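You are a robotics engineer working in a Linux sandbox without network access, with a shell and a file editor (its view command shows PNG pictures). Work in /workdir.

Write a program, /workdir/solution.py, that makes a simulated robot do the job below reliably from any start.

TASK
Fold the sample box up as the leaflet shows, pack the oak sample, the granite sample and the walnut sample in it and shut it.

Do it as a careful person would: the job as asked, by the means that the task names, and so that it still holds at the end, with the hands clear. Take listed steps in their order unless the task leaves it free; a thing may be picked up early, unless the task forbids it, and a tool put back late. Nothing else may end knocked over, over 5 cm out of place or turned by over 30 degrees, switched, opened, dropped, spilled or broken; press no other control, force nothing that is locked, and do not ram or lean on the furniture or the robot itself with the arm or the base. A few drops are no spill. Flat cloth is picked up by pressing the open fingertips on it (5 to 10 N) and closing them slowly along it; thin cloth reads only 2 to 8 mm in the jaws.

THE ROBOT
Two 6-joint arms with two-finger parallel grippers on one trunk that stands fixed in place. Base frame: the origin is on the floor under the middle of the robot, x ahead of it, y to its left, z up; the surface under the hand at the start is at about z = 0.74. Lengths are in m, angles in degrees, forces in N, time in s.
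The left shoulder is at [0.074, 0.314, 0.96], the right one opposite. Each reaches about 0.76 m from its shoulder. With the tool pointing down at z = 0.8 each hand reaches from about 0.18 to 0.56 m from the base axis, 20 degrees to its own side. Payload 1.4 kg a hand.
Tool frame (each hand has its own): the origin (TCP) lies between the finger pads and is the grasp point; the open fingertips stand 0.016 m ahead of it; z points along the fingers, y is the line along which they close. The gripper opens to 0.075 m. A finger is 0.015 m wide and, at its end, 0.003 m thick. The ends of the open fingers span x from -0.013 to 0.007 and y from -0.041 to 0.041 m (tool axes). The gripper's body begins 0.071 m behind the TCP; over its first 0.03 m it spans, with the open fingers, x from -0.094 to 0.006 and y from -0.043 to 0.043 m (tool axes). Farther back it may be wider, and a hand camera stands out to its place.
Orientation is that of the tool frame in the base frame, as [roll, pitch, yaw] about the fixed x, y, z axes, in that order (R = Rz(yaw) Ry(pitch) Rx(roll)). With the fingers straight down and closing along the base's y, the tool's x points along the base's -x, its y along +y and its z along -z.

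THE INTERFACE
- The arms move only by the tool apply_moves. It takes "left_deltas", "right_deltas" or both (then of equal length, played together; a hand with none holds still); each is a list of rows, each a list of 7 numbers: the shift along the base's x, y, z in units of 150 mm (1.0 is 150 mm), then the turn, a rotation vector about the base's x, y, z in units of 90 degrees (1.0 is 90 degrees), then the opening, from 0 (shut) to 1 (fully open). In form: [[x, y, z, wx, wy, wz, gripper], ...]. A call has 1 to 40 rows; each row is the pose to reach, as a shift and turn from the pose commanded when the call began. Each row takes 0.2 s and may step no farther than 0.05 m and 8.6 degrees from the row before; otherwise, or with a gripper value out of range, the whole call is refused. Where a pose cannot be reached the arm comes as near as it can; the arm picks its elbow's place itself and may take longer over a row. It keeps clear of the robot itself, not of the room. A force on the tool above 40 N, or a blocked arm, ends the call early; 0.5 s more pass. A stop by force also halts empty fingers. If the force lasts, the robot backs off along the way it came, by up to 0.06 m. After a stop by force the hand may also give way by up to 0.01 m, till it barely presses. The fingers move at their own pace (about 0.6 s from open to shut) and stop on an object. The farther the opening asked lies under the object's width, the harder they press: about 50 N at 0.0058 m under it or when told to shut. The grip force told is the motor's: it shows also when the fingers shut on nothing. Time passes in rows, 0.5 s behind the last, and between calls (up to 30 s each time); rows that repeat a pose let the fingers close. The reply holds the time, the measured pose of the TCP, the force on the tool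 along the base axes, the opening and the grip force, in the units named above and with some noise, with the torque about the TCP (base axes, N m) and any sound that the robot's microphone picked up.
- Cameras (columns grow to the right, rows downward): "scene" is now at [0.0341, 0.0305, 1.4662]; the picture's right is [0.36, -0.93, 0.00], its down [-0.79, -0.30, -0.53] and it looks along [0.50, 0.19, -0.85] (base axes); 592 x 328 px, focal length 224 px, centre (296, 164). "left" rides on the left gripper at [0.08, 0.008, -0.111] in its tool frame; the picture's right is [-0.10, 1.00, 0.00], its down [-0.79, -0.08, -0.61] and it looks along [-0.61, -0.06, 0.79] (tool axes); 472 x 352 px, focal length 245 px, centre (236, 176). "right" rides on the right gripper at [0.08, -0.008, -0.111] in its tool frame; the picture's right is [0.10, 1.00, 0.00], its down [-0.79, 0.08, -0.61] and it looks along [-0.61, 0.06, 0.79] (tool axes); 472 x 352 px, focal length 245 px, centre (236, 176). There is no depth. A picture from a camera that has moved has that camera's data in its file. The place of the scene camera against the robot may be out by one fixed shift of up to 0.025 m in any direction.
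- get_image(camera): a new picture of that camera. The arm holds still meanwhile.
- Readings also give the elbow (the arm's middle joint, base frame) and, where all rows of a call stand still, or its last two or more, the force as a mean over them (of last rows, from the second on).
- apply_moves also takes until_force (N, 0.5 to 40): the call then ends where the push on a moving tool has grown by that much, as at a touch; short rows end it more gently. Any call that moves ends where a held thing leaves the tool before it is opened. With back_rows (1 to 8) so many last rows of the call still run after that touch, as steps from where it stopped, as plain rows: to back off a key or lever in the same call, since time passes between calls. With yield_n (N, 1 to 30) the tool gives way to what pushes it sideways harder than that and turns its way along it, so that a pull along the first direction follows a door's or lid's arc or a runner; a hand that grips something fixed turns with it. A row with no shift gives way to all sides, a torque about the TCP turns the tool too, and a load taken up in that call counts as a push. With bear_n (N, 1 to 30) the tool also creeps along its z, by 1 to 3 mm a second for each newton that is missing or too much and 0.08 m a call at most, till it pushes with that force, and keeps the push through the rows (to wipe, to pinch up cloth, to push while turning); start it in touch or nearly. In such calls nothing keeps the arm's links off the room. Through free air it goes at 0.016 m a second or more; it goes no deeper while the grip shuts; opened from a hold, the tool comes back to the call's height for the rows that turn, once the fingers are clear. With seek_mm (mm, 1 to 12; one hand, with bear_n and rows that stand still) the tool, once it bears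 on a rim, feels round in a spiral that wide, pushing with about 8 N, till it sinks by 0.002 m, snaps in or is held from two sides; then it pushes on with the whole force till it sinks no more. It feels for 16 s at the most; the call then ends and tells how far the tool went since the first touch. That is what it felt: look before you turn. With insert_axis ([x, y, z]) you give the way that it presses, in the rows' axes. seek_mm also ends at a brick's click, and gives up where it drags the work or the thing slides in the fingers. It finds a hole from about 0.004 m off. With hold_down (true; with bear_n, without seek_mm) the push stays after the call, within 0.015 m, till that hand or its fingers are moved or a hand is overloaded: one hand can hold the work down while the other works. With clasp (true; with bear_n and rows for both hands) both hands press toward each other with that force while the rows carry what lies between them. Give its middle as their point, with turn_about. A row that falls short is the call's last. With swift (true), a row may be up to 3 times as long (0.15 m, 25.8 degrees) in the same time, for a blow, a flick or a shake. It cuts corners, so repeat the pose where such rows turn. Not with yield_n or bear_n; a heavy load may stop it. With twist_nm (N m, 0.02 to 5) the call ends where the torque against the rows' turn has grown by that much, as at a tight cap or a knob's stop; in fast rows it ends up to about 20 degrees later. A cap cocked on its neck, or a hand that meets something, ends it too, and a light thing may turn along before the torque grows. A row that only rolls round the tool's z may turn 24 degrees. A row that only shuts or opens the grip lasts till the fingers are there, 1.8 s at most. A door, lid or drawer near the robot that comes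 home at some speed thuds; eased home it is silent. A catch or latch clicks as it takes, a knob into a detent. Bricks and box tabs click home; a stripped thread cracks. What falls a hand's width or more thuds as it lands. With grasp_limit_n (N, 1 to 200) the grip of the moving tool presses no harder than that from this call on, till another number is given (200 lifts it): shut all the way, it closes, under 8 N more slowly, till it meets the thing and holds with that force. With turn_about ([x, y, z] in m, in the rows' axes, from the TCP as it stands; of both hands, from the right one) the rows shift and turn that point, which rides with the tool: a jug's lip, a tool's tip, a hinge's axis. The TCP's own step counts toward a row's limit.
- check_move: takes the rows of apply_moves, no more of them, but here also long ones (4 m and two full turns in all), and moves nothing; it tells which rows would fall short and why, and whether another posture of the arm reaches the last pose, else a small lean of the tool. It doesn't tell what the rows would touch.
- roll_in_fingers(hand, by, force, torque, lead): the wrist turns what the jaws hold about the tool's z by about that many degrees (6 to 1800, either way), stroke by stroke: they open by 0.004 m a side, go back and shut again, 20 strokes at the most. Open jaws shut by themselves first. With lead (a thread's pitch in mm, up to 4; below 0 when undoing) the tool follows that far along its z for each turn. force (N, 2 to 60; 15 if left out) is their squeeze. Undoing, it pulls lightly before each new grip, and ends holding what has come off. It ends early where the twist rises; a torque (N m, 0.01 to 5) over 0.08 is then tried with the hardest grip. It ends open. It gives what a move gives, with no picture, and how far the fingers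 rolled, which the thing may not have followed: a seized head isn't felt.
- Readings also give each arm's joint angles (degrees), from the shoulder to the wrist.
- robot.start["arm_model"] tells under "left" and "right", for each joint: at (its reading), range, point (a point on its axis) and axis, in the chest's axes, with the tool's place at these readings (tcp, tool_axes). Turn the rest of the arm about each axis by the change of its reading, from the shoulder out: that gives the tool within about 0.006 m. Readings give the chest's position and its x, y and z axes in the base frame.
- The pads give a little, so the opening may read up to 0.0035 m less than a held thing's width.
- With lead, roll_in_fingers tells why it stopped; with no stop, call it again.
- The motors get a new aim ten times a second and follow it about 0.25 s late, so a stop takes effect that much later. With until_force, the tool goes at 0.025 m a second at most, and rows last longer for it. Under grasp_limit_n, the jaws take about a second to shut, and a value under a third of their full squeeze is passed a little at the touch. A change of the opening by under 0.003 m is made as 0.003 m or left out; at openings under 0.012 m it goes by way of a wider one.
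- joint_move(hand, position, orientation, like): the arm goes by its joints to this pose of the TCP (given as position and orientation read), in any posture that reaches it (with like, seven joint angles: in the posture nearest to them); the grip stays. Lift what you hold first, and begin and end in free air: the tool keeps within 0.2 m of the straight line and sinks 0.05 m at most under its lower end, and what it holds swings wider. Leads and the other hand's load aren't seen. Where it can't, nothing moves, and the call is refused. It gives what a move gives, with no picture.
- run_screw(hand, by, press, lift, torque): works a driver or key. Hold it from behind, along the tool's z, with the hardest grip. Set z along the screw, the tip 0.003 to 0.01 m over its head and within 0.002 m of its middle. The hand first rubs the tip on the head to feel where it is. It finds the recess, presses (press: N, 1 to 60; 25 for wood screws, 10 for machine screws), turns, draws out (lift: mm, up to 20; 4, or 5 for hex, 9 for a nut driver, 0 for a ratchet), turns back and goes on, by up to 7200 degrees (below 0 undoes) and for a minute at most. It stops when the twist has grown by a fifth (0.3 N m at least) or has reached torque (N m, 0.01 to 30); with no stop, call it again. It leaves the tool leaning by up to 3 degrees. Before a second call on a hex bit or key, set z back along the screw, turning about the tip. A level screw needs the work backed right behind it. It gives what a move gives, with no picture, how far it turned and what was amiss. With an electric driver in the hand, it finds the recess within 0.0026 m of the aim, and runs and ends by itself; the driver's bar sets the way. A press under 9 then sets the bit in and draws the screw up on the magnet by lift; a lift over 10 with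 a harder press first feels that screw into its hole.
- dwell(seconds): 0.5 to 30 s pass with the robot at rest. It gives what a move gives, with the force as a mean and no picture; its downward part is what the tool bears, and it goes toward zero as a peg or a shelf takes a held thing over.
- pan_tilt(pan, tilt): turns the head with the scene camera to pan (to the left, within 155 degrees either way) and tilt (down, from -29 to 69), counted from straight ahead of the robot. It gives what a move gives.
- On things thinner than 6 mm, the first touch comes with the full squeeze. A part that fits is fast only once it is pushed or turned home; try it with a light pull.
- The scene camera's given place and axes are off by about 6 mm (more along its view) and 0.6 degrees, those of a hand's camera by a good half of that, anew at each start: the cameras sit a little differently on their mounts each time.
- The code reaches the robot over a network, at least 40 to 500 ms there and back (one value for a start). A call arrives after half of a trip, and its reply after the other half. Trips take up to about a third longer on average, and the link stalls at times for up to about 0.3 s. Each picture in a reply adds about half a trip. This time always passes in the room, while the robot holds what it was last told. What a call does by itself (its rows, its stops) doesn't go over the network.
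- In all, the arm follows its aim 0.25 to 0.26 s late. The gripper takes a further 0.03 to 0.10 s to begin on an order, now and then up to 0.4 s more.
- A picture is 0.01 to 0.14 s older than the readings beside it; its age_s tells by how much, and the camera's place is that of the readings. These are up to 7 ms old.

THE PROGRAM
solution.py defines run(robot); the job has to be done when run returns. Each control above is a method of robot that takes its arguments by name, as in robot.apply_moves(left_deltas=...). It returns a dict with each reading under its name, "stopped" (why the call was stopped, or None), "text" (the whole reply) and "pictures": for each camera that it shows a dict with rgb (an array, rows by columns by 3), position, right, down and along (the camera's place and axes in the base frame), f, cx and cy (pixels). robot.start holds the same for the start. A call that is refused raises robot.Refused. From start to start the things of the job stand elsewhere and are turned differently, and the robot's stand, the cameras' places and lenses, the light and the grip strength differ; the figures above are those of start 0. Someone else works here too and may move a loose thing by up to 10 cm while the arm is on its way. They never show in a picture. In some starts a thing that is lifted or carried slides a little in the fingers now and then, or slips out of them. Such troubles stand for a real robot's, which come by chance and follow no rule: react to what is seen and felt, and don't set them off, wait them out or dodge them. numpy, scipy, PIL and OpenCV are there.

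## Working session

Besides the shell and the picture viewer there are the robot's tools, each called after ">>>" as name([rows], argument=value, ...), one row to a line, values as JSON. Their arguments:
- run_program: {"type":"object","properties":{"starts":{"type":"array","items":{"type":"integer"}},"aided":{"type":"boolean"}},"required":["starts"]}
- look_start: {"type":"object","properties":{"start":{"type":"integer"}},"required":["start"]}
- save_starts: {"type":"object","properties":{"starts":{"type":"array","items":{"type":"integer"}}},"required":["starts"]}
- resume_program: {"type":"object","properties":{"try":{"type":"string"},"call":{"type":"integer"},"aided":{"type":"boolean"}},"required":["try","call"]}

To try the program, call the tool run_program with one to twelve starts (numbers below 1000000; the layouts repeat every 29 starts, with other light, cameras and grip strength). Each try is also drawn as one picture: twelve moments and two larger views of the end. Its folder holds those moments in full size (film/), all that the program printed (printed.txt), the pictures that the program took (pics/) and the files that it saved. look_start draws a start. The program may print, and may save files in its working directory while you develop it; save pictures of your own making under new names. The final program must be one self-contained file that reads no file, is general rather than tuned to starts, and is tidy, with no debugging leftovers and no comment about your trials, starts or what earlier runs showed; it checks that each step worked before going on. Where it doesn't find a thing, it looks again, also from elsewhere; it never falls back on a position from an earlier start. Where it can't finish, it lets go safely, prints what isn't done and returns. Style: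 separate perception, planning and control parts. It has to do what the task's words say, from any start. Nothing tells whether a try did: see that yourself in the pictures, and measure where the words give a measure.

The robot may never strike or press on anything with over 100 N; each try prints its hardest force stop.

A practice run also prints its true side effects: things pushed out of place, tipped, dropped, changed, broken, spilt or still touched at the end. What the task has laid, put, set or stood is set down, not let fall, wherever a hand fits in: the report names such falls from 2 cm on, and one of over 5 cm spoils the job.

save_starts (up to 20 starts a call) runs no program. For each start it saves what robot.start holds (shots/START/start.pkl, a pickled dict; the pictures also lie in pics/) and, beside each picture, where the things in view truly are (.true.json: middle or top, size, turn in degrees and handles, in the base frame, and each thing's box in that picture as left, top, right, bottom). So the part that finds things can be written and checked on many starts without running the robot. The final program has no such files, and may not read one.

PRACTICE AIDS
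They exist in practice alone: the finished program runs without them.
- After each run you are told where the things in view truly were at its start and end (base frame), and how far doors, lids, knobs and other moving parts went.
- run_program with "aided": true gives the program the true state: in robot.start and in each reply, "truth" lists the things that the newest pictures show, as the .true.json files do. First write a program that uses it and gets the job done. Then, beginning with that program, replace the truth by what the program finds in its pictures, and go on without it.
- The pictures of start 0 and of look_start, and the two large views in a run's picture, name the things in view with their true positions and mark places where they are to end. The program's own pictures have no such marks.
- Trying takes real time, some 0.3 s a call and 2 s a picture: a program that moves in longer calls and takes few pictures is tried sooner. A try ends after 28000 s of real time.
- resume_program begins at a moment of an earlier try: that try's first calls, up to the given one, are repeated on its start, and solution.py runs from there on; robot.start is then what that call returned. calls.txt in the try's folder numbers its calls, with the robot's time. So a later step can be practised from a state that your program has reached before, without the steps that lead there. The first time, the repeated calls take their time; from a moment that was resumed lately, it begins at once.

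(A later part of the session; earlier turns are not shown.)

>>> resume_program(try="086_start124", call=313, aided=true)

```text
start 124: the program ran to its end; ended at 677 s after 27 calls; force stops 1, the hardest at 40 N; side effects: sample box front is still touched; sample box inner is still touched; sample box lid is still touched; picture: runs/097_start124/film.png
truly, at the start (base frame, m): sample box middle [0.413, -0.183, 0.741], turned -108.0 degrees; oak sample middle [0.532, 0.275, 0.758], turned -177.0 degrees; sample box inside top [0.414, -0.184, 0.743], turned -108.0 degrees; granite sample middle [0.538, 0.169, 0.758], turned -177.0 degrees; walnut sample middle [0.544, 0.064, 0.758], turned -177.0 degrees; orange work t-shirt middle [0.337, 0.173, 0.751], its own corners (two of the hem, then the upper outer ends) [[0.292, 0.33, 0.749], [0.384, 0.33, 0.75], [0.437, 0.228, 0.75], [0.236, 0.228, 0.75]], the middle of its top edge [0.337, 0.356, 0.742], 28% lying open; sample box wall top middle [0.29, -0.143, 0.741], turned to -0.0 degrees (shut 90.0, open 0.0); sample box front wall middle [0.316, -0.152, 0.741], turned to -0.0 degrees (shut 90.0, open 0.0); sample box inner wall middle [0.264, -0.135, 0.741], turned to -0.0 degrees (shut 90.0, open 0.0); sample box left front ear middle [0.354, -0.032, 0.741], turned to -0.0 degrees (shut 90.0, open 0.0); sample box left side middle [0.452, -0.063, 0.741], turned to 0.0 degrees (shut 90.0, open 0.0); sample box right front ear middle [0.276, -0.271, 0.741], turned to -0.0 degrees (shut 90.0, open 0.0); sample board middle [0.538, 0.169, 0.744], turned -177.0 degrees; sample box right side middle [0.374, -0.303, 0.741], turned to 0.0 degrees (shut 90.0, open 0.0); sample box back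 wall middle [0.509, -0.215, 0.741], turned to -0.0 degrees (shut 90.0, open 0.0); sample box left back ear middle [0.548, -0.095, 0.741], turned to 0.0 degrees (shut 90.0, open 0.0)
truly, at the end (base frame, m): sample box middle [0.386, -0.338, 0.742], turned 2.0 degrees; sample box inside top [0.386, -0.336, 0.743], turned 2.0 degrees; granite sample middle [0.538, 0.169, 0.758], turned -177.0 degrees; walnut sample middle [0.544, 0.064, 0.758], turned -177.0 degrees; sample box front wall middle [0.389, -0.414, 0.766], turned to 90.5 degrees (shut 90.0, open 0.0); sample box inner wall middle [0.389, -0.408, 0.767], turned to 97.1 degrees (shut 90.0, open 0.0); sample box lid flap middle [0.375, -0.049, 0.742], turned to 0.5 degrees (shut 90.0, open 0.0); sample box wall top middle [0.389, -0.41, 0.791], turned to 83.4 degrees (shut 90.0, open 0.0); sample box lid middle [0.379, -0.141, 0.741], turned to -0.0 degrees (shut 90.0, open 0.0); sample box right front ear middle [0.462, -0.408, 0.767], turned to 90.0 degrees (shut 90.0, open 0.0); sample box left side middle [0.284, -0.342, 0.766], turned to 89.0 degrees (shut 90.0, open 0.0); sample box left lid wing middle [0.263, -0.142, 0.742], turned to 0.1 degrees (shut 90.0, open 0.0); sample box right side middle [0.488, -0.334, 0.766], turned to 89.0 degrees (shut 90.0, open 0.0); sample box right lid wing middle [0.494, -0.133, 0.742], turned to 0.1 degrees (shut 90.0, open 0.0); sample box back wall middle [0.382, -0.237, 0.741], turned to 0.0 degrees (shut 90.0, open 0.0); sample box left back ear middle [0.275, -0.242, 0.766], turned to -12.2 degrees (shut 90.0, open 0.0)
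truly, parts that move: sample box wall top turns from 90 (shut) to 0 (open) degrees: -0 at the start, -0 to 83.6 on the way, 83.4 at the end; sample box front wall turns from 90 (shut) to 0 (open) degrees: -0 at the start, -0 to 90.7 on the way, 90.5 at the end; sample box inner wall turns from 90 (shut) to 0 (open) degrees: -0 at the start, -0 to 109.9 on the way, 97.1 at the end; sample box left front ear turns from 90 (shut) to 0 (open) degrees: -0 at the start, -0 to 93.4 on the way, 89.6 at the end; sample box left side turns from 90 (shut) to 0 (open) degrees: 0 at the start, 0 to 89 on the way, 89 at the end; sample box right front ear turns from 90 (shut) to 0 (open) degrees: -0 at the start, -0 to 93.4 on the way, 90 at the end; sample box right side turns from 90 (shut) to 0 (open) degrees: 0 at the start, 0 to 89 on the way, 89 at the end; sample box back wall turns from 90 (shut) to 0 (open) degrees: -0 at the start, -0.5 to 1.7 on the way, 0 at the end
[322] says: stopped in row 4 (right hand): the held thing left the tool; the commanded pose is now the measured one
[324] shut FR 90.0 TO 70.2 IN 109.9 tab -70.19 2.30 t0 w 8.5 tip [-73  12   6] err [ 1  0 -6] [0 0 0] F [0 3 1]
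[326] lean0 FR 90.0 TO 70.2 IN 109.9 tab -70.19 2.30 t0 w 8.5 tip [-73  12   6] err [ 1  1 -6] [0 0 0] F [2 5 8]
[328] lean3 FR 90.4 TO 72.1 IN 108.1 tab -70.20 2.05 t0 w 8.7 tip [-73  12   6] err [ 1  0 -6] [ 0  0 -1] F [-2 -2 10]
[330] lean6 FR 90.5 TO 74.7 IN 105.6 tab -70.20 1.74 t0 w 9.4 tip [-74  12   6] err [ 1  1 -7] [ 0 -1 -1] F [-5 -2 10]
[332] lean9 FR 90.6 TO 75.5 IN 104.9 tab -70.27 1.64 t0 w 9.6 tip [-74  12   7] err [ 1  1 -6] [-1 -3 -1] F [-7 -2 14]
[334] lean12 FR 90.6 TO 77.9 IN 102.6 tab -70.29 1.36 t1 w 10.5 tip [-74  12   8] err [ 1  1 -5] [-1 -4 -1] F [-10   1  19]
[335] says: heard: click, click
[336] lean15 FR 90.6 TO 82.5 IN 98.1 tab -70.29 0.83 t0 w 12.3 tip [-75  12   6] err [ 1  1 -8] [-2 -6 -1] F [-10   4  21]
[338] lean18 FR 90.6 TO 83.6 IN 97.0 tab -70.28 0.70 t0 w 14.6 tip [-75  12   6] err [ 1  1 -9] [-2 -6 -1] F [-13   5  26]
[339] says: stopped in row 3 (right hand): the force on the tool passed its limit at 40 N (the readings are from after the stop); the commanded pose is now the measured one
[340] TROUBLE stopped in row 3 (right hand): the force on the tool passed its limit at 40 N (the readings are from after the stop); the commanded pose is now the measured one ['roll:2353', 'move:1632', 'play:1609', 'recover:1628']
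[340] GAVE UP in 4 stopped in row 3 (right hand): the force on the tool passed its limit at 40 N (the readings are from after the stop); the commanded pose is now the measured one
4@313 60s
```

```bash
cd /workdir; ls; wc -l prog/*.py dbg.py; cat mk.sh; cat rs.sh; cat exp/x9.py
```

```text
__pycache__
dbg.py
exp
last.sh
mk.sh
mont.py
pics
prog
prog_074
prog_083
prog_085
prog_092
resume.pkl
rs.sh
runs
shots
solution.py
src
start0
tab.py
v
   293 prog/p1_geo.py
   406 prog/p2_see.py
   110 prog/p3_samples.py
   608 prog/p4_plan.py
   277 prog/p5_ctl.py
   480 prog/p6_job.py
   153 dbg.py
  2327 total
#!/bin/bash
# mk.sh [final | python lines appended after the practice layer]
cd /workdir
if [ "$1" = final ]; then cat prog/p*.py > solution.py; else cat prog/p*.py dbg.py > solution.py; for l in "$@"; do if [ -f "$l" ]; then cat "$l"; else echo "$l"; fi >> solution.py; done; fi
python3 -m py_compile solution.py
#!/bin/bash
# rs.sh run call [run call ...]
cd /workdir; python3 - "$@" <<'P'
import pickle,glob,sys
out=[]
for r,n in zip(sys.argv[1::2],map(int,sys.argv[2::2])):
    d=glob.glob(f'runs/{r}*')[0];m=pickle.load(open(d+'/states.pkl','rb'));assert n in m,sorted(m)
    t=[float(l.split()[1]) for l in open(d+'/calls.txt') if l.split()[0]==str(n)][0];out.append((t,n,m))
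pickle.dump(out,open('resume.pkl','wb'))
P
def roll(job):
    rig,a=job.rig,job.right;box=job.box
    plan=job.approach(a,lambda box:front_plans(box,roll_plan))
    rig.perform(a,plan[:5]);state(job,'shut')
    aim=plan[4].aims[-1]
    box=Box(aim.T@shift(z=TIP)@inverse(front_grip(Box(np.eye(4),{}),-73.1,SEAT)),box.angles)
    for lean in (0,3,6,9,12,15,18):
        w=9+25*sin(lean)
        t=tips(front_grip(box,-68.6,SEAT,-lean),w,-(10+lean*0.8)*Z,1.0*min(lean/6,1)*box.pose[:3,1],finger=1)
        rig.move({a:[t._replace(width=0)]},3,3);state(job,f'lean{lean}')
    for w in (25,40): rig.move({a:[Aim(t.T,w)]},3,3);v=state(job,f'w{w}')
    raise Late()
Job.roll_front_wall=roll
```

```bash
cd /workdir; cat prog/p4_plan.py
```

```text
# ---------------------------------------------------------------------------------------------
# Planning: each planner yields plans, best first. A plan is a list of strokes that begins and
# ends in free air. An aim tells the tool's pose, its opening and the load that it is to exert.
# ---------------------------------------------------------------------------------------------

NOTHING = np.zeros(3)
HARDEST = 200
Aim = namedtuple('Aim', 'T width force torque', defaults=(NOTHING, NOTHING))
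Stroke = namedtuple('Stroke', 'aims step hold squeeze exact firm',
                    defaults=(25, 1, HARDEST, False, False))
ramp = np.interp


def attitude(yaw=0, lean=0, pitch=0):
    """The hand pointing down: lean rolls it about its x, pitch points it away from its camera."""
    return turn(Z, yaw) @ turn(X, lean) @ turn(Y, -pitch) @ DOWN


def pointing(point, bearing, lean):
    """The hand at a point, leaning so that it points along a bearing, its camera to the side."""
    return pose(point) @ turn(Z, bearing) @ turn(Y, -lean) @ attitude(90)


def tilted(chain, T, deg, about=None):
    """A pose tilted about a point so that the hand comes nearer to the shoulder."""
    about = T[:3, 3] if about is None else about
    return turn(np.cross(Z, chain.inward(T)), deg, 1000 * about) @ T


def tips(T, width=0, force=NOTHING, torque=NOTHING, finger=0):
    """The aim that puts the middle of the fingertips at T, or the inner face of one finger."""
    tool = T @ shift(0, -finger * width / 2, -TIP)
    return Aim(tool, width, force, torque + np.cross(T[:3, 3] - tool[:3, 3], force))


def lifted(aim, height):
    return Aim(up(aim.T, height), aim.width)


def loaded(aim, share):
    return aim._replace(force=share * aim.force, torque=share * aim.torque)


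def moved(plan, T):
    return [stroke._replace(aims=[aim._replace(T=T @ aim.T) for aim in stroke.aims]) for stroke in plan]


def within_reach(chain, q, plan):
    """The harder a plan presses, the farther it has to keep the joints from their stops."""
    aims = [aim for stroke in plan for aim in stroke.aims]
    room = np.radians(3 + 0.2 * max(np.linalg.norm(aim.force) for aim in aims))
    return chain.follows([aim.T for aim in aims], q, room)


def tip_height(aim):
    return 1000 * (apply(aim.T, [0, 0, TIP / 1000])[2] - TABLE)


def aloft(chain, q, aim, height):
    """An aim above the given one with the fingertips at least so high over the table."""
    T = up(aim.T, max(0, height - tip_height(aim)))
    for pull, tilt in ((0, 0), (20, 0), (40, 0), (60, 10), (90, 15), (120, 25), (160, 30)):
        over = tilted(chain, pose(pull / 1000 * chain.inward(T)) @ T, tilt)
        if chain.follows([over], q):
            return Aim(over, aim.width)
    return Aim(aim.T, aim.width)


# --- looking ---

PARK = {'left': pose([0.26, 0.3, 1.0]) @ attitude(),
        'right': pose([0.27, -0.46, 1.0]) @ attitude(-37)}
CAMERA = np.array([0.08, 0, -0.111])
HEAD_VIEWS = [(-25, 55), (-10, 60), (-40, 50), (-25, 66), (0, 50)]
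# Tool poses for calibration, from the point looked at: x, y, z, yaw, lean and pitch.
CALIBRATION_VIEWS = {
    'right': [(-60, 0, 260, 0, 0, -8), (-60, 0, 130, 0, 0, 0), (-30, -130, 100, 0, 55, 25),
              (-60, -50, 100, -40, -10, 10), (0, 40, 140, -85, 0, 0), (0, 60, 250, -80, 0, -5),
              (-20, 110, 110, 0, -50, 30), (60, -30, 130, 30, 10, 30), (20, 0, 150, 10, 25, 5),
              (0, -60, 140, 85, 0, 0), (-20, -70, 250, 75, 0, -5)],
    'left': [(-60, 180, 220, -60, 0, 10), (-40, 130, 140, -60, 0, 25), (-60, 100, 110, -90, 0, 30),
             (-60, 100, 100, -140, 35, 0), (0, 140, 130, -100, 20, 35), (40, 130, 110, -50, 0, 45),
             (-100, 80, 120, -20, -30, 15), (-100, 60, 100, 0, -35, 10), (20, 130, 110, 30, -45, 0)]}


def calibration_views(chain, point, view):
    T = pose(point) @ shift(*view[:3]) @ attitude(*view[3:])
    for pull in (0, 0.03, 0.06, 0.09):
        yield [Stroke([Aim(pose(pull * chain.inward(T)) @ T, OPEN)])]


def survey_views(chain, point, bearing, height=370):
    """Views of a point from high up, looking along a bearing or against it, the jaws shut."""
    for tilt, aside in itertools.product((0, 8, 16, 24, 32), (0, 20, -20)):
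        own = chain.bearing(pose(point))
        for yaw in sorted((bearing + aside, bearing + aside + 180), key=lambda a: abs(wrap(a - own))):
            camera = pose(point) @ turn(Z, yaw) @ shift(-0.4 * height, 0, height) @ attitude(pitch=-8)
            yield [Stroke([Aim(tilted(chain, camera @ pose(-CAMERA), tilt, point), 0)])]


# --- folding a flap that hangs on a panel on the table ---

class Pinch:
    """Folds a flap by closing the jaws across its crease.

    One finger is the anchor: it presses the panel on the table. The other catches the flap's edge
    and drives it up and over, while the hand leans so that the edge does not have to slide. At
    last the driving fingertip bears on the flap's face, as far from the crease as it can.
    """
    MOST_LEAN = 32

    def __init__(self, name, start, wanted, dip=0):
        panel = PANELS[name]
        self.name, self.dip, self.flat = name, dip, start < 9
        self.start = 0 if self.flat else start
        self.outward = np.cross(Z, panel.axis)
        self.width = max((np.array(panel.outline) - panel.about[:2]) @ self.outward[:2])
        self.anchor = min(70 - 3 * self.flat - self.width * cos(self.start), 67)
        self.top = next((a for a in np.arange(self.start, wanted) if self.barred(a)), wanted)

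    def edge(self, angle, inset=0):
        """Where the flap's edge, or a point inside it, lies from the anchor's tip."""
        along = self.width - inset
        return np.array([self.anchor + along * cos(angle) + 1.5 * sin(angle),
                         along * sin(angle) - 1.5 - 1.5 * cos(angle)])

    def sticking_lean(self, angle):
        edge, depth = self.edge(min(angle, 125)), max(self.edge(self.start)[1], 0)
        return heading(edge) - np.degrees(np.arcsin(depth / np.linalg.norm(edge))) - self.dip

    def lean(self, angle):
        bearing = min(heading(self.edge(max(angle, 120), 8)), self.MOST_LEAN)
        least = ramp(angle, [0, 30, max(70, self.start), 120], [-10, 0, 0, bearing])
        return np.clip(self.sticking_lean(angle), least, bearing)

    def barred(self, angle):
        """Whether the edge would jam on the driving finger, or the flap would lift the anchor."""
        lean = self.lean(angle)
        jams = self.sticking_lean(angle) > self.MOST_LEAN + 2 and angle - lean < 45
        return jams or self.flat and angle >= 50 or angle > 132 and self.anchor < 0.9 * self.width

    def gap(self, angle):
        lean = self.lean(angle)
        points = self.edge(angle, np.linspace(0, self.width, 200)).T - [0, 2.5 * sin(lean)]
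        between = points @ [-sin(lean), cos(lean)] >= 0
        between[0] = True
        return (points @ [cos(lean), sin(lean)])[between].max()

    def plans(self, box, middle, flip):
        """middle is the place along the crease; flip tells on which side the camera is."""
        panel = PANELS[self.name]
        for side, pitch, along in itertools.product((flip, -flip), (0, 10, 20, 30), (0, -20, -40)):
            at = np.array(panel.about) * [1, 1, 0] + (middle + along) * np.abs(panel.axis)
            crease = box.pose @ pose(at / 1000, np.c_[panel.axis, self.outward, Z])
            yield self.plan(crease, side, pitch)

    def plan(self, crease, flip, pitch):
        def jaws(lean, width, press=0, push=0, torque=0, height=0):
            T = (crease @ shift(0, -self.anchor - 2.5, 3 + height) @ turn(X, lean)
                 @ attitude(90 - 90 * flip, 0, pitch) @ shift(-7 * np.sign(pitch), 2.5 * flip))
            return tips(T, width, -press * Z - push * crease[:3, 1], torque * crease[:3, 0], -flip)

        def at(angle, lead, share=1, torque=0):
            lean, gap = self.lean(angle), self.gap(angle)
            press, push = ramp(lean, [20, 32], [26, 23]), ramp(lean, [20, 32], [5, 3])
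            aim = jaws(lean, gap - min(lead, 2.5) * (angle > 100), share * press, share * push, torque)
            return aim._replace(width=np.clip(gap - lead, 0, OPEN))

        first, last, torque = self.lean(self.start), self.lean(self.top / 2), -0.3 * self.flat
        angles = np.linspace(self.start, self.top, min(int((self.top - self.start) / 4.5) + 2, 22))[1:]
        early = [a for a in angles if a - self.lean(a) < 62]
        late = angles[len(early):]
        fold = [at(a, 12, torque=ramp(a, [0, 15, 70], [0, 0.2, 0])) for a in early]
        fold += [at(a, ramp(a, [late[0], late[0] + 25], [12, 2.5]),
                    torque=-0.3 * max(sin(a - 90 - self.lean(a)), 0)) for a in late]
        back = [at(a, 0, share) for a, share in
                zip(np.linspace(self.top, self.top / 2, 8)[1:], np.linspace(0.9, 0.4, 7))]
        landing = [jaws(first, OPEN, press) for press in (0, 2, 4, 5, 6, 9, 14, 20)]
        pressing = jaws(first, OPEN, 26, torque=torque)
        catch = [pressing._replace(width=70), pressing._replace(width=65),
                 at(self.start, 12, torque=torque)]
        return [Stroke([jaws(first, OPEN, height=55), jaws(first, OPEN, height=8), *landing,
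                        pressing], 12),
                Stroke(catch, hold=4, squeeze=18 if self.flat else 12),
                Stroke([*fold, *fold[-1:] * 3, *back, jaws(last, OPEN, 8), jaws(last, OPEN),
                        jaws(last, OPEN, height=55)], squeeze=20)]


# --- holding and moving the box ---

def place_for_sides(bench):
    """Both side walls lie clear of the robot's body and of the other things."""
    y = min(bench.right + 0.14, bench.shirt - 0.34)
    return on_table(ramp(y, [-0.47, -0.42], [0.375, 0.395]), y, 48)


def place_for_walls(bench):
    """The lid points to the left hand, and the inner wall overhangs the table's right edge."""
    y = min(bench.right + 0.145, bench.shirt - 0.33)
    x, yaw = (ramp(y, [-0.47, -0.42, -0.37], at) for at in ([0.36, 0.38, 0.39], [75, 83, 89]))
    return on_table(max(x, bench.front + 0.11), y, yaw)


def place_for_packing(bench):
    """Both hands reach the tray."""
    return on_table(max(0.35, bench.front + 0.07), min(bench.shirt - 0.12, -0.16), 90)


def hold_plans(chain, box):
    """Presses the lid on the table with the shut fingers, leaning out of the other hand's way."""
    point = apply(box.pose, [0.258, 0, 0.004])
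    for lean, aside in ((40, 20), (40, 10), (44, 10), (44, 0)):
        T = pointing(point, chain.bearing(pose(point)) - aside, lean)
        yield [Stroke([tips(up(T, 70)), tips(up(T, 8)), tips(T), tips(T, force=-18 * Z)], 15)]


def pin_plans(chain, bench, point):
    """Presses the shirt on the table beside a point, with the open fingertips."""
    x = np.clip(point[0], bench.shirt_front + 0.05, bench.shirt_back - 0.05)
    for pitch in (20, 10, 30):
        T = on_table(x, point[1] + 0.03) @ shift(z=8) @ attitude(-90, 0, pitch)
        yield [Stroke([tips(up(T, 70), 60), tips(up(T, 25), 60), tips(T, 60, -10 * Z)], 15)]


def take_strokes(grip, width=30):
    return [Stroke([tips(up(grip @ shift(z=-50), 20), width), tips(grip @ shift(z=-50), width),
                    tips(grip, width)]),
            Stroke([tips(grip, w) for w in (width / 2, 0)], hold=4)]


def leave_strokes(grip, width=30):
    return [Stroke([tips(grip, w) for w in np.linspace(0, width, 5)[1:]], hold=2),
            Stroke([tips(grip @ shift(z=-60), width)])]


def slide_plans(box, goal):
    """Takes the box by its far side wall and slides it to a pose.

    It is turned a little short of its goal, so that the lid sweeps clear of the other things.
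    """
    yaw, outward = heading(box.pose[:, 0]), 35 * cos(box.angles['side', -1])
    for short, pitch in itertools.product((0.03, 0), (0, -15, 15, -30)):
        grip = shift(30, -101.5 - outward, 22) @ attitude(pitch=pitch)
        x, y = goal[:2, 3] - [0, short]
        way = [on_table(x, y, yaw), on_table(x, y, heading(goal[:, 0])), goal]
        yield [*take_strokes(box.pose @ grip, 50),
               Stroke([tips(up(T @ grip, 1)) for T in way], 12, 2), *leave_strokes(goal @ grip, 50)]


def tray_grip(box, tipped):
    """The grip on the far side wall when the tray is tipped so far about its back crease."""
    return box.pose @ turn(Y, tipped, BACK_CREASE) @ shift(-10, -101.5, 16) @ attitude(pitch=35)


def twisted(box, deg, about):
    return Box(box.pose @ turn(Z, deg, about), box.angles)


def back_wall_plans(box, top):
    """Creases the back wall by tipping the tray up over the lid, and lets it come back.

    Meanwhile the box is twisted on the table as far as the hand needs it.
    """
    def tipping(angle, twist, share=1):
        now = twisted(start, twist, BACK_CREASE)
        return tips(tray_grip(now, angle), 0, -3 * share * Z,
                    0.3 * share * min(angle / 20, 1) * now.pose[:3, 1])

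    twists = itertools.product((0, 5, 10, 15, 20), (0, 10, 20, 30, 40), (0, 5, 10, 15))
    for first, most, last in sorted(twists, key=lambda t: 2 * t[0] + t[1] + 2 * t[2]):
        start, tipped = twisted(box, -first, (-10, -101.5, 0)), box.angles.get('floor', 0)
        there = [tipping(a, (first + most) * a / top) for a in np.linspace(tipped, top, 24)]
        back = [tipping((0.44 + 0.56 * s) * top, first + last + s * (most - last), s)
                for s in np.linspace(1, 0, 13)]
        yield [*take_strokes(tray_grip(start, tipped), 40), Stroke(there, hold=12),
               Stroke(back, hold=2), *leave_strokes(back[-1].T @ shift(z=TIP))]


def drag_plans(box, goal):
    """Takes the tipped tray by its far side wall and drags the box to a pose, the lid down."""
    for twist in (0, 3, 5):
        first, last = (tray_grip(place, box.angles['floor'])
                       for place in (box, twisted(Box(goal, {}), twist, BACK_CREASE)))
        yield [*take_strokes(first, 40), Stroke([tips(last)], 12, 2), *leave_strokes(last)]


def carry_plans(box, goal):
    """Takes the tray by its far side wall, levels it and sets it down at a pose."""
    tipped, there = box.angles.get('floor', 0), Box(goal, {})
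    for twist in (0, 5, 10, 15, 20):
        start = twisted(box, -twist, (-10, -101.5, 0))
        lower = [tips(tray_grip(start, a)) for a in np.linspace(tipped, min(tipped, 10), 6)]
        over = tips(up(tray_grip(there, min(tipped, 6)), 10))
        yield [*take_strokes(tray_grip(start, tipped), 40), Stroke(lower),
               Stroke([lifted(lower[-1], 6), over, tips(tray_grip(there, 0), force=-2 * Z)], 15, 2),
               *leave_strokes(tray_grip(there, 0))]


# --- the ears and the front wall ---

SEAT = 12


def ear_plans(chain, box, name, top):
    """One finger sweeps the ear inward and pinches it against its side wall.

    At first the finger slides toward the crease, so that its push does not turn the box.
    """
    end, s = 1 if name[0] == 'back ear' else -1, name[1]
    start, wall = box.angles.get(name, 0), frame(box, ('side', s))
    crease = wall @ from_axes(np.array([end * 73.2, s * 127, 1.5]) / 1000,
< truncated lines 312-323 >
...) * crease[:3, 0] - sin(angle) * wall[:3, 2])
        T = tilted(chain, crease @ shift(along - ramp(angle, [0, 70], [0, 7]), finger * inward), tilt)
        return tips(T, max(inward + 1.5 + clear, 4), force, finger=finger)

    for tilt in (0, 4, -4, 8, -8, 12, -12, 16, 20):
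        first, last = at(start - 14, tilt, share=0), at(80, tilt, 8, 0)
        back = zip(np.linspace(top - 10, 95, 6), np.linspace(0.8, 0, 6))
        yield [Stroke([lifted(first, 50), first]),
               Stroke([at(a, tilt, ramp(a, [110, 140], [7, 0])) for a in np.linspace(start, top, 22)],
                      hold=4),
               Stroke([*(at(a, tilt, -1.5, share) for a, share in back), last, lifted(last, 50)])]


def front_grip(box, u, z, lean=0, pitch=22):
    """The jaws across the front wall, with the camera toward the robot."""
    return box.pose @ shift(u, 0, z) @ attitude(-90, lean, ramp(lean, [-30, 0, 20], [2, 8, pitch]))


def front_point(angles, name, radius, depth=0):
    """The place (u, z) on a panel of the front so far from its crease and under its outer face."""
    face = frame(Box(np.eye(4), dict(zip(('front', 'top', 'inner'), angles))), name)
    return 1000 * apply(face, np.array([PANELS[name].about[0] - radius, 0, depth]) / 1000)[::2]


def front_force(box, angle, normal, along=0):
    """A force on a panel of the front that stands at an angle: on its face, and toward its root."""
    return box.pose[:3, :3] @ turn(Y, angle)[:3, :3] @ [along, 0, normal]


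def front_plans(box, plan):
    for pitch, aside in ((22, 12), (28, 12), (28, 20), (34, 20), (34, 28)):
        yield plan(Box(box.pose @ shift(y=aside), box.angles), pitch)


def raise_plan(box, pitch):
    """One finger lifts the front wall by the inner wall's edge, and overbends it so that it goes
    slack. The other then backs it just under its top, while the hand leans to crease it there."""
    moment, start = 0.28, box.angles.get('front', 0)

    def on_edge(front, normal, along, out=0, depth=20, steep=-2):
        angles = front, *np.minimum(0.3 * (front - start), 9) * np.ones(2)
        T = front_grip(box, *front_point(angles, 'inner', 48 + out),
                       min(22, 90 - sum(angles) - steep), pitch)
        return tips(T @ shift(z=depth), ramp(front, [6, 40], [OPEN, 30]),
                    front_force(box, sum(angles), normal, along), finger=-1)

    def backed(front, top, foot, head, steep=3, play=0):
        """foot and head are the shares of the full moment in the wall's two creases."""
        angles = front, top, 11 * head
        lean = 90 - sum(angles) - steep
        anchor = front_point(angles, 'front', WALL - 9, CARD + play / 2)
        width = (anchor - front_point(angles, 'inner', 48)) @ [cos(lean), sin(lean)]
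        force = front_force(box, front, (foot - head) * moment / 0.049)
        return tips(front_grip(box, *anchor, lean), width + play / 2, force,
                    (foot + 4 * head) / 5 * moment * box.pose[:3, 1], 1)

    first, free = on_edge(start, 0, 0, 15), backed(44, 42, 0, 0, 6, 24)
    lift = [on_edge(a, ramp(a - start, [0, 25, 65], [0, 1.5, 2.7]),
                    ramp(a, [0, 25, 45, 65], [5.5, 5, 2.5, 2]), 0, ramp(a, [45, 84], [20, 30]))
            for a in np.linspace(start, 84, 22)]
    deeper = [on_edge(70, 1.5, 1, 0, 32, 3), on_edge(58, 0.5, 0.5, 0, 34, 8),
              on_edge(58, 0.5, 1, 0, 61, 8)]
    bend = [backed(*state) for state in
            ((70, 10, 1, 0.6, 7, 8), (88, 13, 1.1, 1, 5, 2), (88, 26, 1, 1), (82, 38, 0.8, 1),
             (68, 54, 0.5, 1), (54, 70, 0.2, 1), (40, 86, 0, 1, 2))]
    return [Stroke([lifted(first, 70), first, on_edge(start, 0, 0), lift[0]], 15, 2),
            Stroke(lift + deeper, 8), Stroke(bend, 10, 4),
            Stroke([backed(42, 62, 0, 0.4), backed(44, 42, 0, 0, 6, 6), free], 10),
            Stroke([lifted(free, 80)])]


def roll_plan(box, pitch):
    """One finger pushes the creased inner wall over into the tray, and the jaws close the fold.

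    The front wall has to stand upright against the ears, no more and no less, by the time the
    inner wall comes down on them. The outer finger keeps it there.
    """
    def on_face(front, top, inner, radius, push, press, lean, gap=0, out=0):
        angles = front, max(top, box.angles['top']), max(inner, box.angles['inner'])
        u, z = front_point(angles, 'inner', radius, -out)
        T = front_grip(box, u, z, lean, pitch) @ shift(-7, -ramp(lean, [0, 20], [0, 3]))
        width = min((u + 78.5 + gap) / cos(lean) - ramp(lean, [0, 20], [0, 3]), 60)
        return tips(T, width, front_force(box, 90, push, press), finger=1)

    def behind(front, radius, depth, push):
        T = front_grip(box, *front_point((front, 0, 0), 'front', radius), 22, pitch)
        return tips(T @ shift(z=depth), OPEN, front_force(box, front, push), finger=-1)

    if box.angles['top'] + box.angles['inner'] < 80:
        first = on_face(42, 42, 0, 32, 0, 0, 22, 150, 25)
        upright = [on_face(*state) for state in (
            (42, 42, 0, 32, 0, 0, 22, 150), (58, 46, 2, 32, 1.8, 0.4, 20, 100),
            (73, 53, 4, 32, 2.6, 1.3, 20, 60), (85, 61, 6, 33, 3, 2.4, 20, 24))]
        level = [on_face(87, 68, 8, 34, 2.4, 3.8, 18, 12), on_face(88, 78, 10, 35, 1.3, 6, 14, 3)]
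    else:
        upright = [behind(*state) for state in
                   ((42, WALL, 8, 0), (60, WALL, 10, 2), (75, 40, 0, 3.5), (88, 40, 0, 5))]
        first = Aim(pose(-0.012 * box.pose[:3, 0]) @ upright[0].T, OPEN)
        level = [on_face(88, 0, 0, 36, 5, 0, 12, 0, 6), on_face(89, 68, 0, 36, 2, 4, 10)]
    down = [on_face(89, 88, 13, 36, 0.5, 8, 10), on_face(90, 96, 22, 37, 0.3, 9, 6),
            on_face(90, 96, 40, 38, 1, 8, 3),
            tips(front_grip(box, -63, SEAT), 31, front_force(box, 90, 1.2, 6))]
    shut = [tips(front_grip(box, -73.1, SEAT), w, front_force(box, 90, 1, 3)) for w in (11, 0)]
    return [Stroke([lifted(first, 50), first]), Stroke(upright, 8, exact=True),
            Stroke(level, 6, exact=True), Stroke(down, 6, exact=True), Stroke(shut, 3, 4),
            *seat_strokes(box)]


def seat_strokes(box):
    """Leans inward with the rolled wall in the jaws: the fold shears, and the tabs enter the slots."""
    def leaning(lean):
        return tips(front_grip(box, -68.6, SEAT, -lean), 9 + 35 * sin(lean), -8 * Z,
                    0.5 * min(lean / 3, 1) * box.pose[:3, 1], 1)._replace(width=0)

    return [Stroke([leaning(lean) for lean in np.linspace(0, 13, 10)], 3, 4, 20),
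            *leave_strokes(leaning(13).T @ shift(z=TIP), 44)]


def seat_plans(box):
    yield take_strokes(front_grip(box, -73.1, SEAT), 50) + seat_strokes(box)


def click_plans(box):
    """Presses on the top of the rolled wall, so that its tabs go home."""
    T = box.pose @ shift(-72, 0, 54) @ attitude(-30)
    yield [Stroke([tips(up(T, 40)), tips(T)], 12),
           *(Stroke([tips(T, force=-press * Z)], hold=3, firm=True) for press in (8, 16, 24, 32)),
           Stroke([tips(T), tips(up(T, 40))])]


# --- packing ---

FEEL = 10
SEARCH_POINTS = [np.array([x, y, TABLE]) for x in (0.6, 0.45, 0.3)
                 for y in (0.15, 0.35, -0.05, -0.25, -0.45)]


def at_hand(point):
    """Whether a point is near enough to a shoulder to be looked at closely."""
    return np.hypot(point[0] - 0.06, abs(point[1]) - 0.3) < 0.74


def sample_views(chain, point, asides):
    """Views in which a point lies well clear of the fingers, as steep as they can be."""
    for slant, aside in itertools.product((20, 28, 34, 40, 46, 52, 57), asides):
        camera = (pose(point) @ turn(Z, chain.bearing(pose(point)) + aside)
                  @ shift(-300 * sin(slant) / cos(slant), 0, 300) @ attitude(pitch=slant - 16))
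        yield [Stroke([Aim(camera @ pose(-CAMERA), 0)])]


def fouls(box, T, lowest):
    """Whether the gripper's body or the camera would touch the box or come too near the table."""
    middle, rays = T @ shift(z=-120), 1.05 * (BULK + [0, 0, 0.12])
    return (depths(inverse(middle) @ frames(box), rays).min() < 1
            or apply(T, BULK)[:, 2].min() < TABLE + lowest / 1000)


def hovering(chain, aim, height):
    return Aim(pose(height / 3000 * chain.inward(aim.T)) @ up(aim.T, height), aim.width)


def pick_plans(chain, box, sample, most=9):
    """Takes a sample across its width, in ways that are no more awkward than most.

    The open fingers first feel for what it lies on. Far out, the hand is turned toward the
    shoulder: it comes down by the sample's end, slides along its near side, and the jaws square it.
    """
    def awkward(way):
        (skew, short), pitch, lean = way
        return (skew / 16) ** 2 + (short / 16) ** 2 + (pitch / 20 - 1) ** 2 + (lean / 6) ** 2

    off = wrap(2 * (chain.bearing(sample) - heading(sample[:, 0]))) / 2
    foot, side = pose(sample[:3, 3]) @ turn(Z, chain.bearing(sample) - off), np.sign(off)
    skews = [*itertools.product((0, 8, 15), (0, 10, 20)), (22, 5), (22, 12), (30, 6)]
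    ways = itertools.product(skews, (0, 10, 20, 27, 34, 40, 45, 48), (0, 5, 10))
    for (skew, short), pitch, lean in sorted((w for w in ways if awkward(w) <= most), key=awkward):
        def jaws(width, along=0, across=0):
            height = 2 + 25 * sin(lean) + 7 * sin(pitch)
            return tips(foot @ shift(along - short, side * across, height)
                        @ attitude(side * skew, side * lean, pitch), width)

        shut, way_in = jaws(0), [jaws(min(66 + skew, OPEN))] * 2
        if skew > 20:
            back, snug = 48 - short - 37.5 * sin(skew), 37.5 * cos(skew) - 6 * sin(skew) - 25
            way_in = [jaws(OPEN, -back, -5), jaws(OPEN, -back, snug), jaws(OPEN, 0, snug)]
        if chain.spans(shut.T) and not fouls(box, shut.T, 34 if skew < 20 else 22):
            yield [Stroke([hovering(chain, way_in[0], 60), lifted(way_in[0], 28)]),
                   Stroke([lifted(way_in[0], -FEEL)], 8, 2),
                   Stroke([*way_in, *way_in[-1:] * 2, shut], 6, 3),
                   Stroke([lifted(shut, 15), hovering(chain, shut, 60)], 12)]


def draw_plans(chain, sample):
    """Draws a sample that lies too far out a little toward the shoulder.

    The fingertips hook over its far edge, or else press on it as far out as they can.
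    """
    inward = chain.inward(sample) / 1000
    top = apply(sample, np.array([16 * np.sign(inward @ sample[:3, 0]), 0, SAMPLE_SIZE[2]]) / 1000)
    for beyond, lean in itertools.product((36, 28, 18, 8), (42, 48, 53, 57)):
        first, last = (pointing(top + (by - beyond) * inward, chain.bearing(sample), lean)
                       for by in (0, 24))
        yield [Stroke([hovering(chain, tips(first), 60), tips(up(first, 18))]),
               Stroke([tips(first), tips(first, force=-4 * Z)], 6, 2),
               Stroke([tips(last, force=3 * unit(inward) - 4 * Z)], 4, 3),
               Stroke([tips(last), hovering(chain, tips(last), 60)], 12)]


def held_pose(plan, sample):
    """Where a sample lies in the tool frame once the jaws have squared it."""
    T = plan[2].aims[-1].T
    foot, normal = apply(inverse(T), sample[:3, 3]) * [1, 0, 1], unit(T[2, :3] * [1, 0, 1])
    return from_axes(foot, [np.cross(Y, normal), Y, normal])


def put_plans(chain, box, held, packed):
    """Sets a sample on the tray's floor beside those that are packed, or else on one of them.

    These are given in the box frame. If the hand has to be pitched otherwise than it was, the
    sample turns in the loosened jaws.
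    """
    def taken(v):
        return any(abs(1000 * other[1, 3] - v) < 44 for other in packed)

    def awkward(way):
        v, u, _, change, lean = way
        return 30 * slots[v] + v / 19 + (u / 15) ** 2 + (change / 12) ** 2 + (lean / 6) ** 2

    slots = {v: taken(v) for v in (-57, 0, 57)}
    ways = itertools.product(slots, (-12, 0, 12, 24), (0, 180), (0, 8, -8, 16, -16, -24),
                             (0, 5, -5, 10, -10))
    for v, u, yaw, change, lean in sorted(ways, key=awkward):
        T = (box.pose @ shift(u, v, CARD + SAMPLE_SIZE[2] * slots[v]) @ turn(Z, yaw)
             @ turn(Y, -change) @ turn(X, lean) @ inverse(held))
        down, free = Aim(T, 0), Aim(T, 58)
        if chain.spans(T) and not fouls(box, T, 12):
            yield [Stroke([hovering(chain, down, 100), lifted(down, 70), lifted(down, 20)], 12),
                   Stroke([down, Aim(T, 0, -5 * Z)], 5, 2, 20), Stroke([down, free], hold=4),
                   Stroke([lifted(free, 62), hovering(chain, free, 100)], 15)]


def in_tray(box, sample):
    """Whether a sample lies in the tray, clear of where the lid's flaps will go."""
    points = 1000 * apply(inverse(box.pose) @ sample, SAMPLE_CORNERS)
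    return (points > [-64, -94, -10]).all() and (points < [80, 94, 48]).all()


# --- shutting: the two hands' plans have their strokes side by side ---

AJAR = 68


def lid_plans(box):
    """The left fingertips push the lid over, and down once the tuck flap is in."""
    def on_lid(back, lid, push, clear=3):
        face, total = frame(bent(box, {'back': back, 'lid': lid}), 'lid'), back + lid
        point = apply(face, np.array([ramp(total, [40, 110], [245, 225]), 0, -clear]) / 1000)
        lean = ramp(total, [40, 90, 160], [70, 65, last])
        return tips(pointing(point, heading(box.pose[:, 0]) - 180 + aside, lean), 0, push * face[:3, 2])

    back, lid = min(box.angles['back'], 82), min(box.angles.get('lid', 0), AJAR - 10)
    for aside, last in itertools.product((12, 20, 4, 28), (42, 48)):
        first = on_lid(back, lid, 0, 22)
        behind = [Aim(first.T @ shift(z=-by), 0) for by in (70, 50)]
        upright = [on_lid(a, max(lid, (a - back) / 4), (a - back) / 30) for a in np.linspace(back, 82, 10)]
        over = [on_lid(ramp(a, [50, AJAR], [82, 88]), a, ramp(a, [50, AJAR], [1.4, 2.5]))
                for a in np.linspace(max(lid, 13), AJAR, 12)]
        yield [Stroke([lifted(behind[0], 30), behind[1], first]), Stroke(upright + over), Stroke([]),
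               Stroke([on_lid(88, AJAR, push) for push in (2.5, 3, 4.5, 5)]),
               Stroke([on_lid(90, a, 8) for a in (72, 75, 78, 81)]), Stroke([]),
               Stroke([*(on_lid(90, a, 10) for a in (84, 87, 90)), on_lid(90, 90, 14)]),
               Stroke([on_lid(90, 90, 0), on_lid(90, 90, 0, 40)])]


def tuck_plans(box):
    """The right fingertips keep the box from sliding, then push the tuck flap in over the wall."""
    def at(u, z, lean, push=0):
        return tips(box.pose @ shift(u, 0, z) @ attitude(-90, lean), 0, push * (box.pose[:3, 0] + 0.4 * Z))

    stop = at(-82, 42, 35)
    yield [Stroke([Aim(up(stop.T @ shift(z=-30), 40), 0), Aim(stop.T @ shift(z=-12), 0), stop]),
           Stroke([]), Stroke([at(-108, 45, 35), at(-108, 56, 14)]),
           Stroke([at(u, 56, 14, ramp(u, [-94, -84, -66], [0, 4, 6]))
                   for u in (-98, -92, -86, -82, -78, -74, -71, -68, -65)]),
           Stroke([]), Stroke([at(-80, 58, 14), at(-105, 75, 20)]), Stroke([]), Stroke([])]
```

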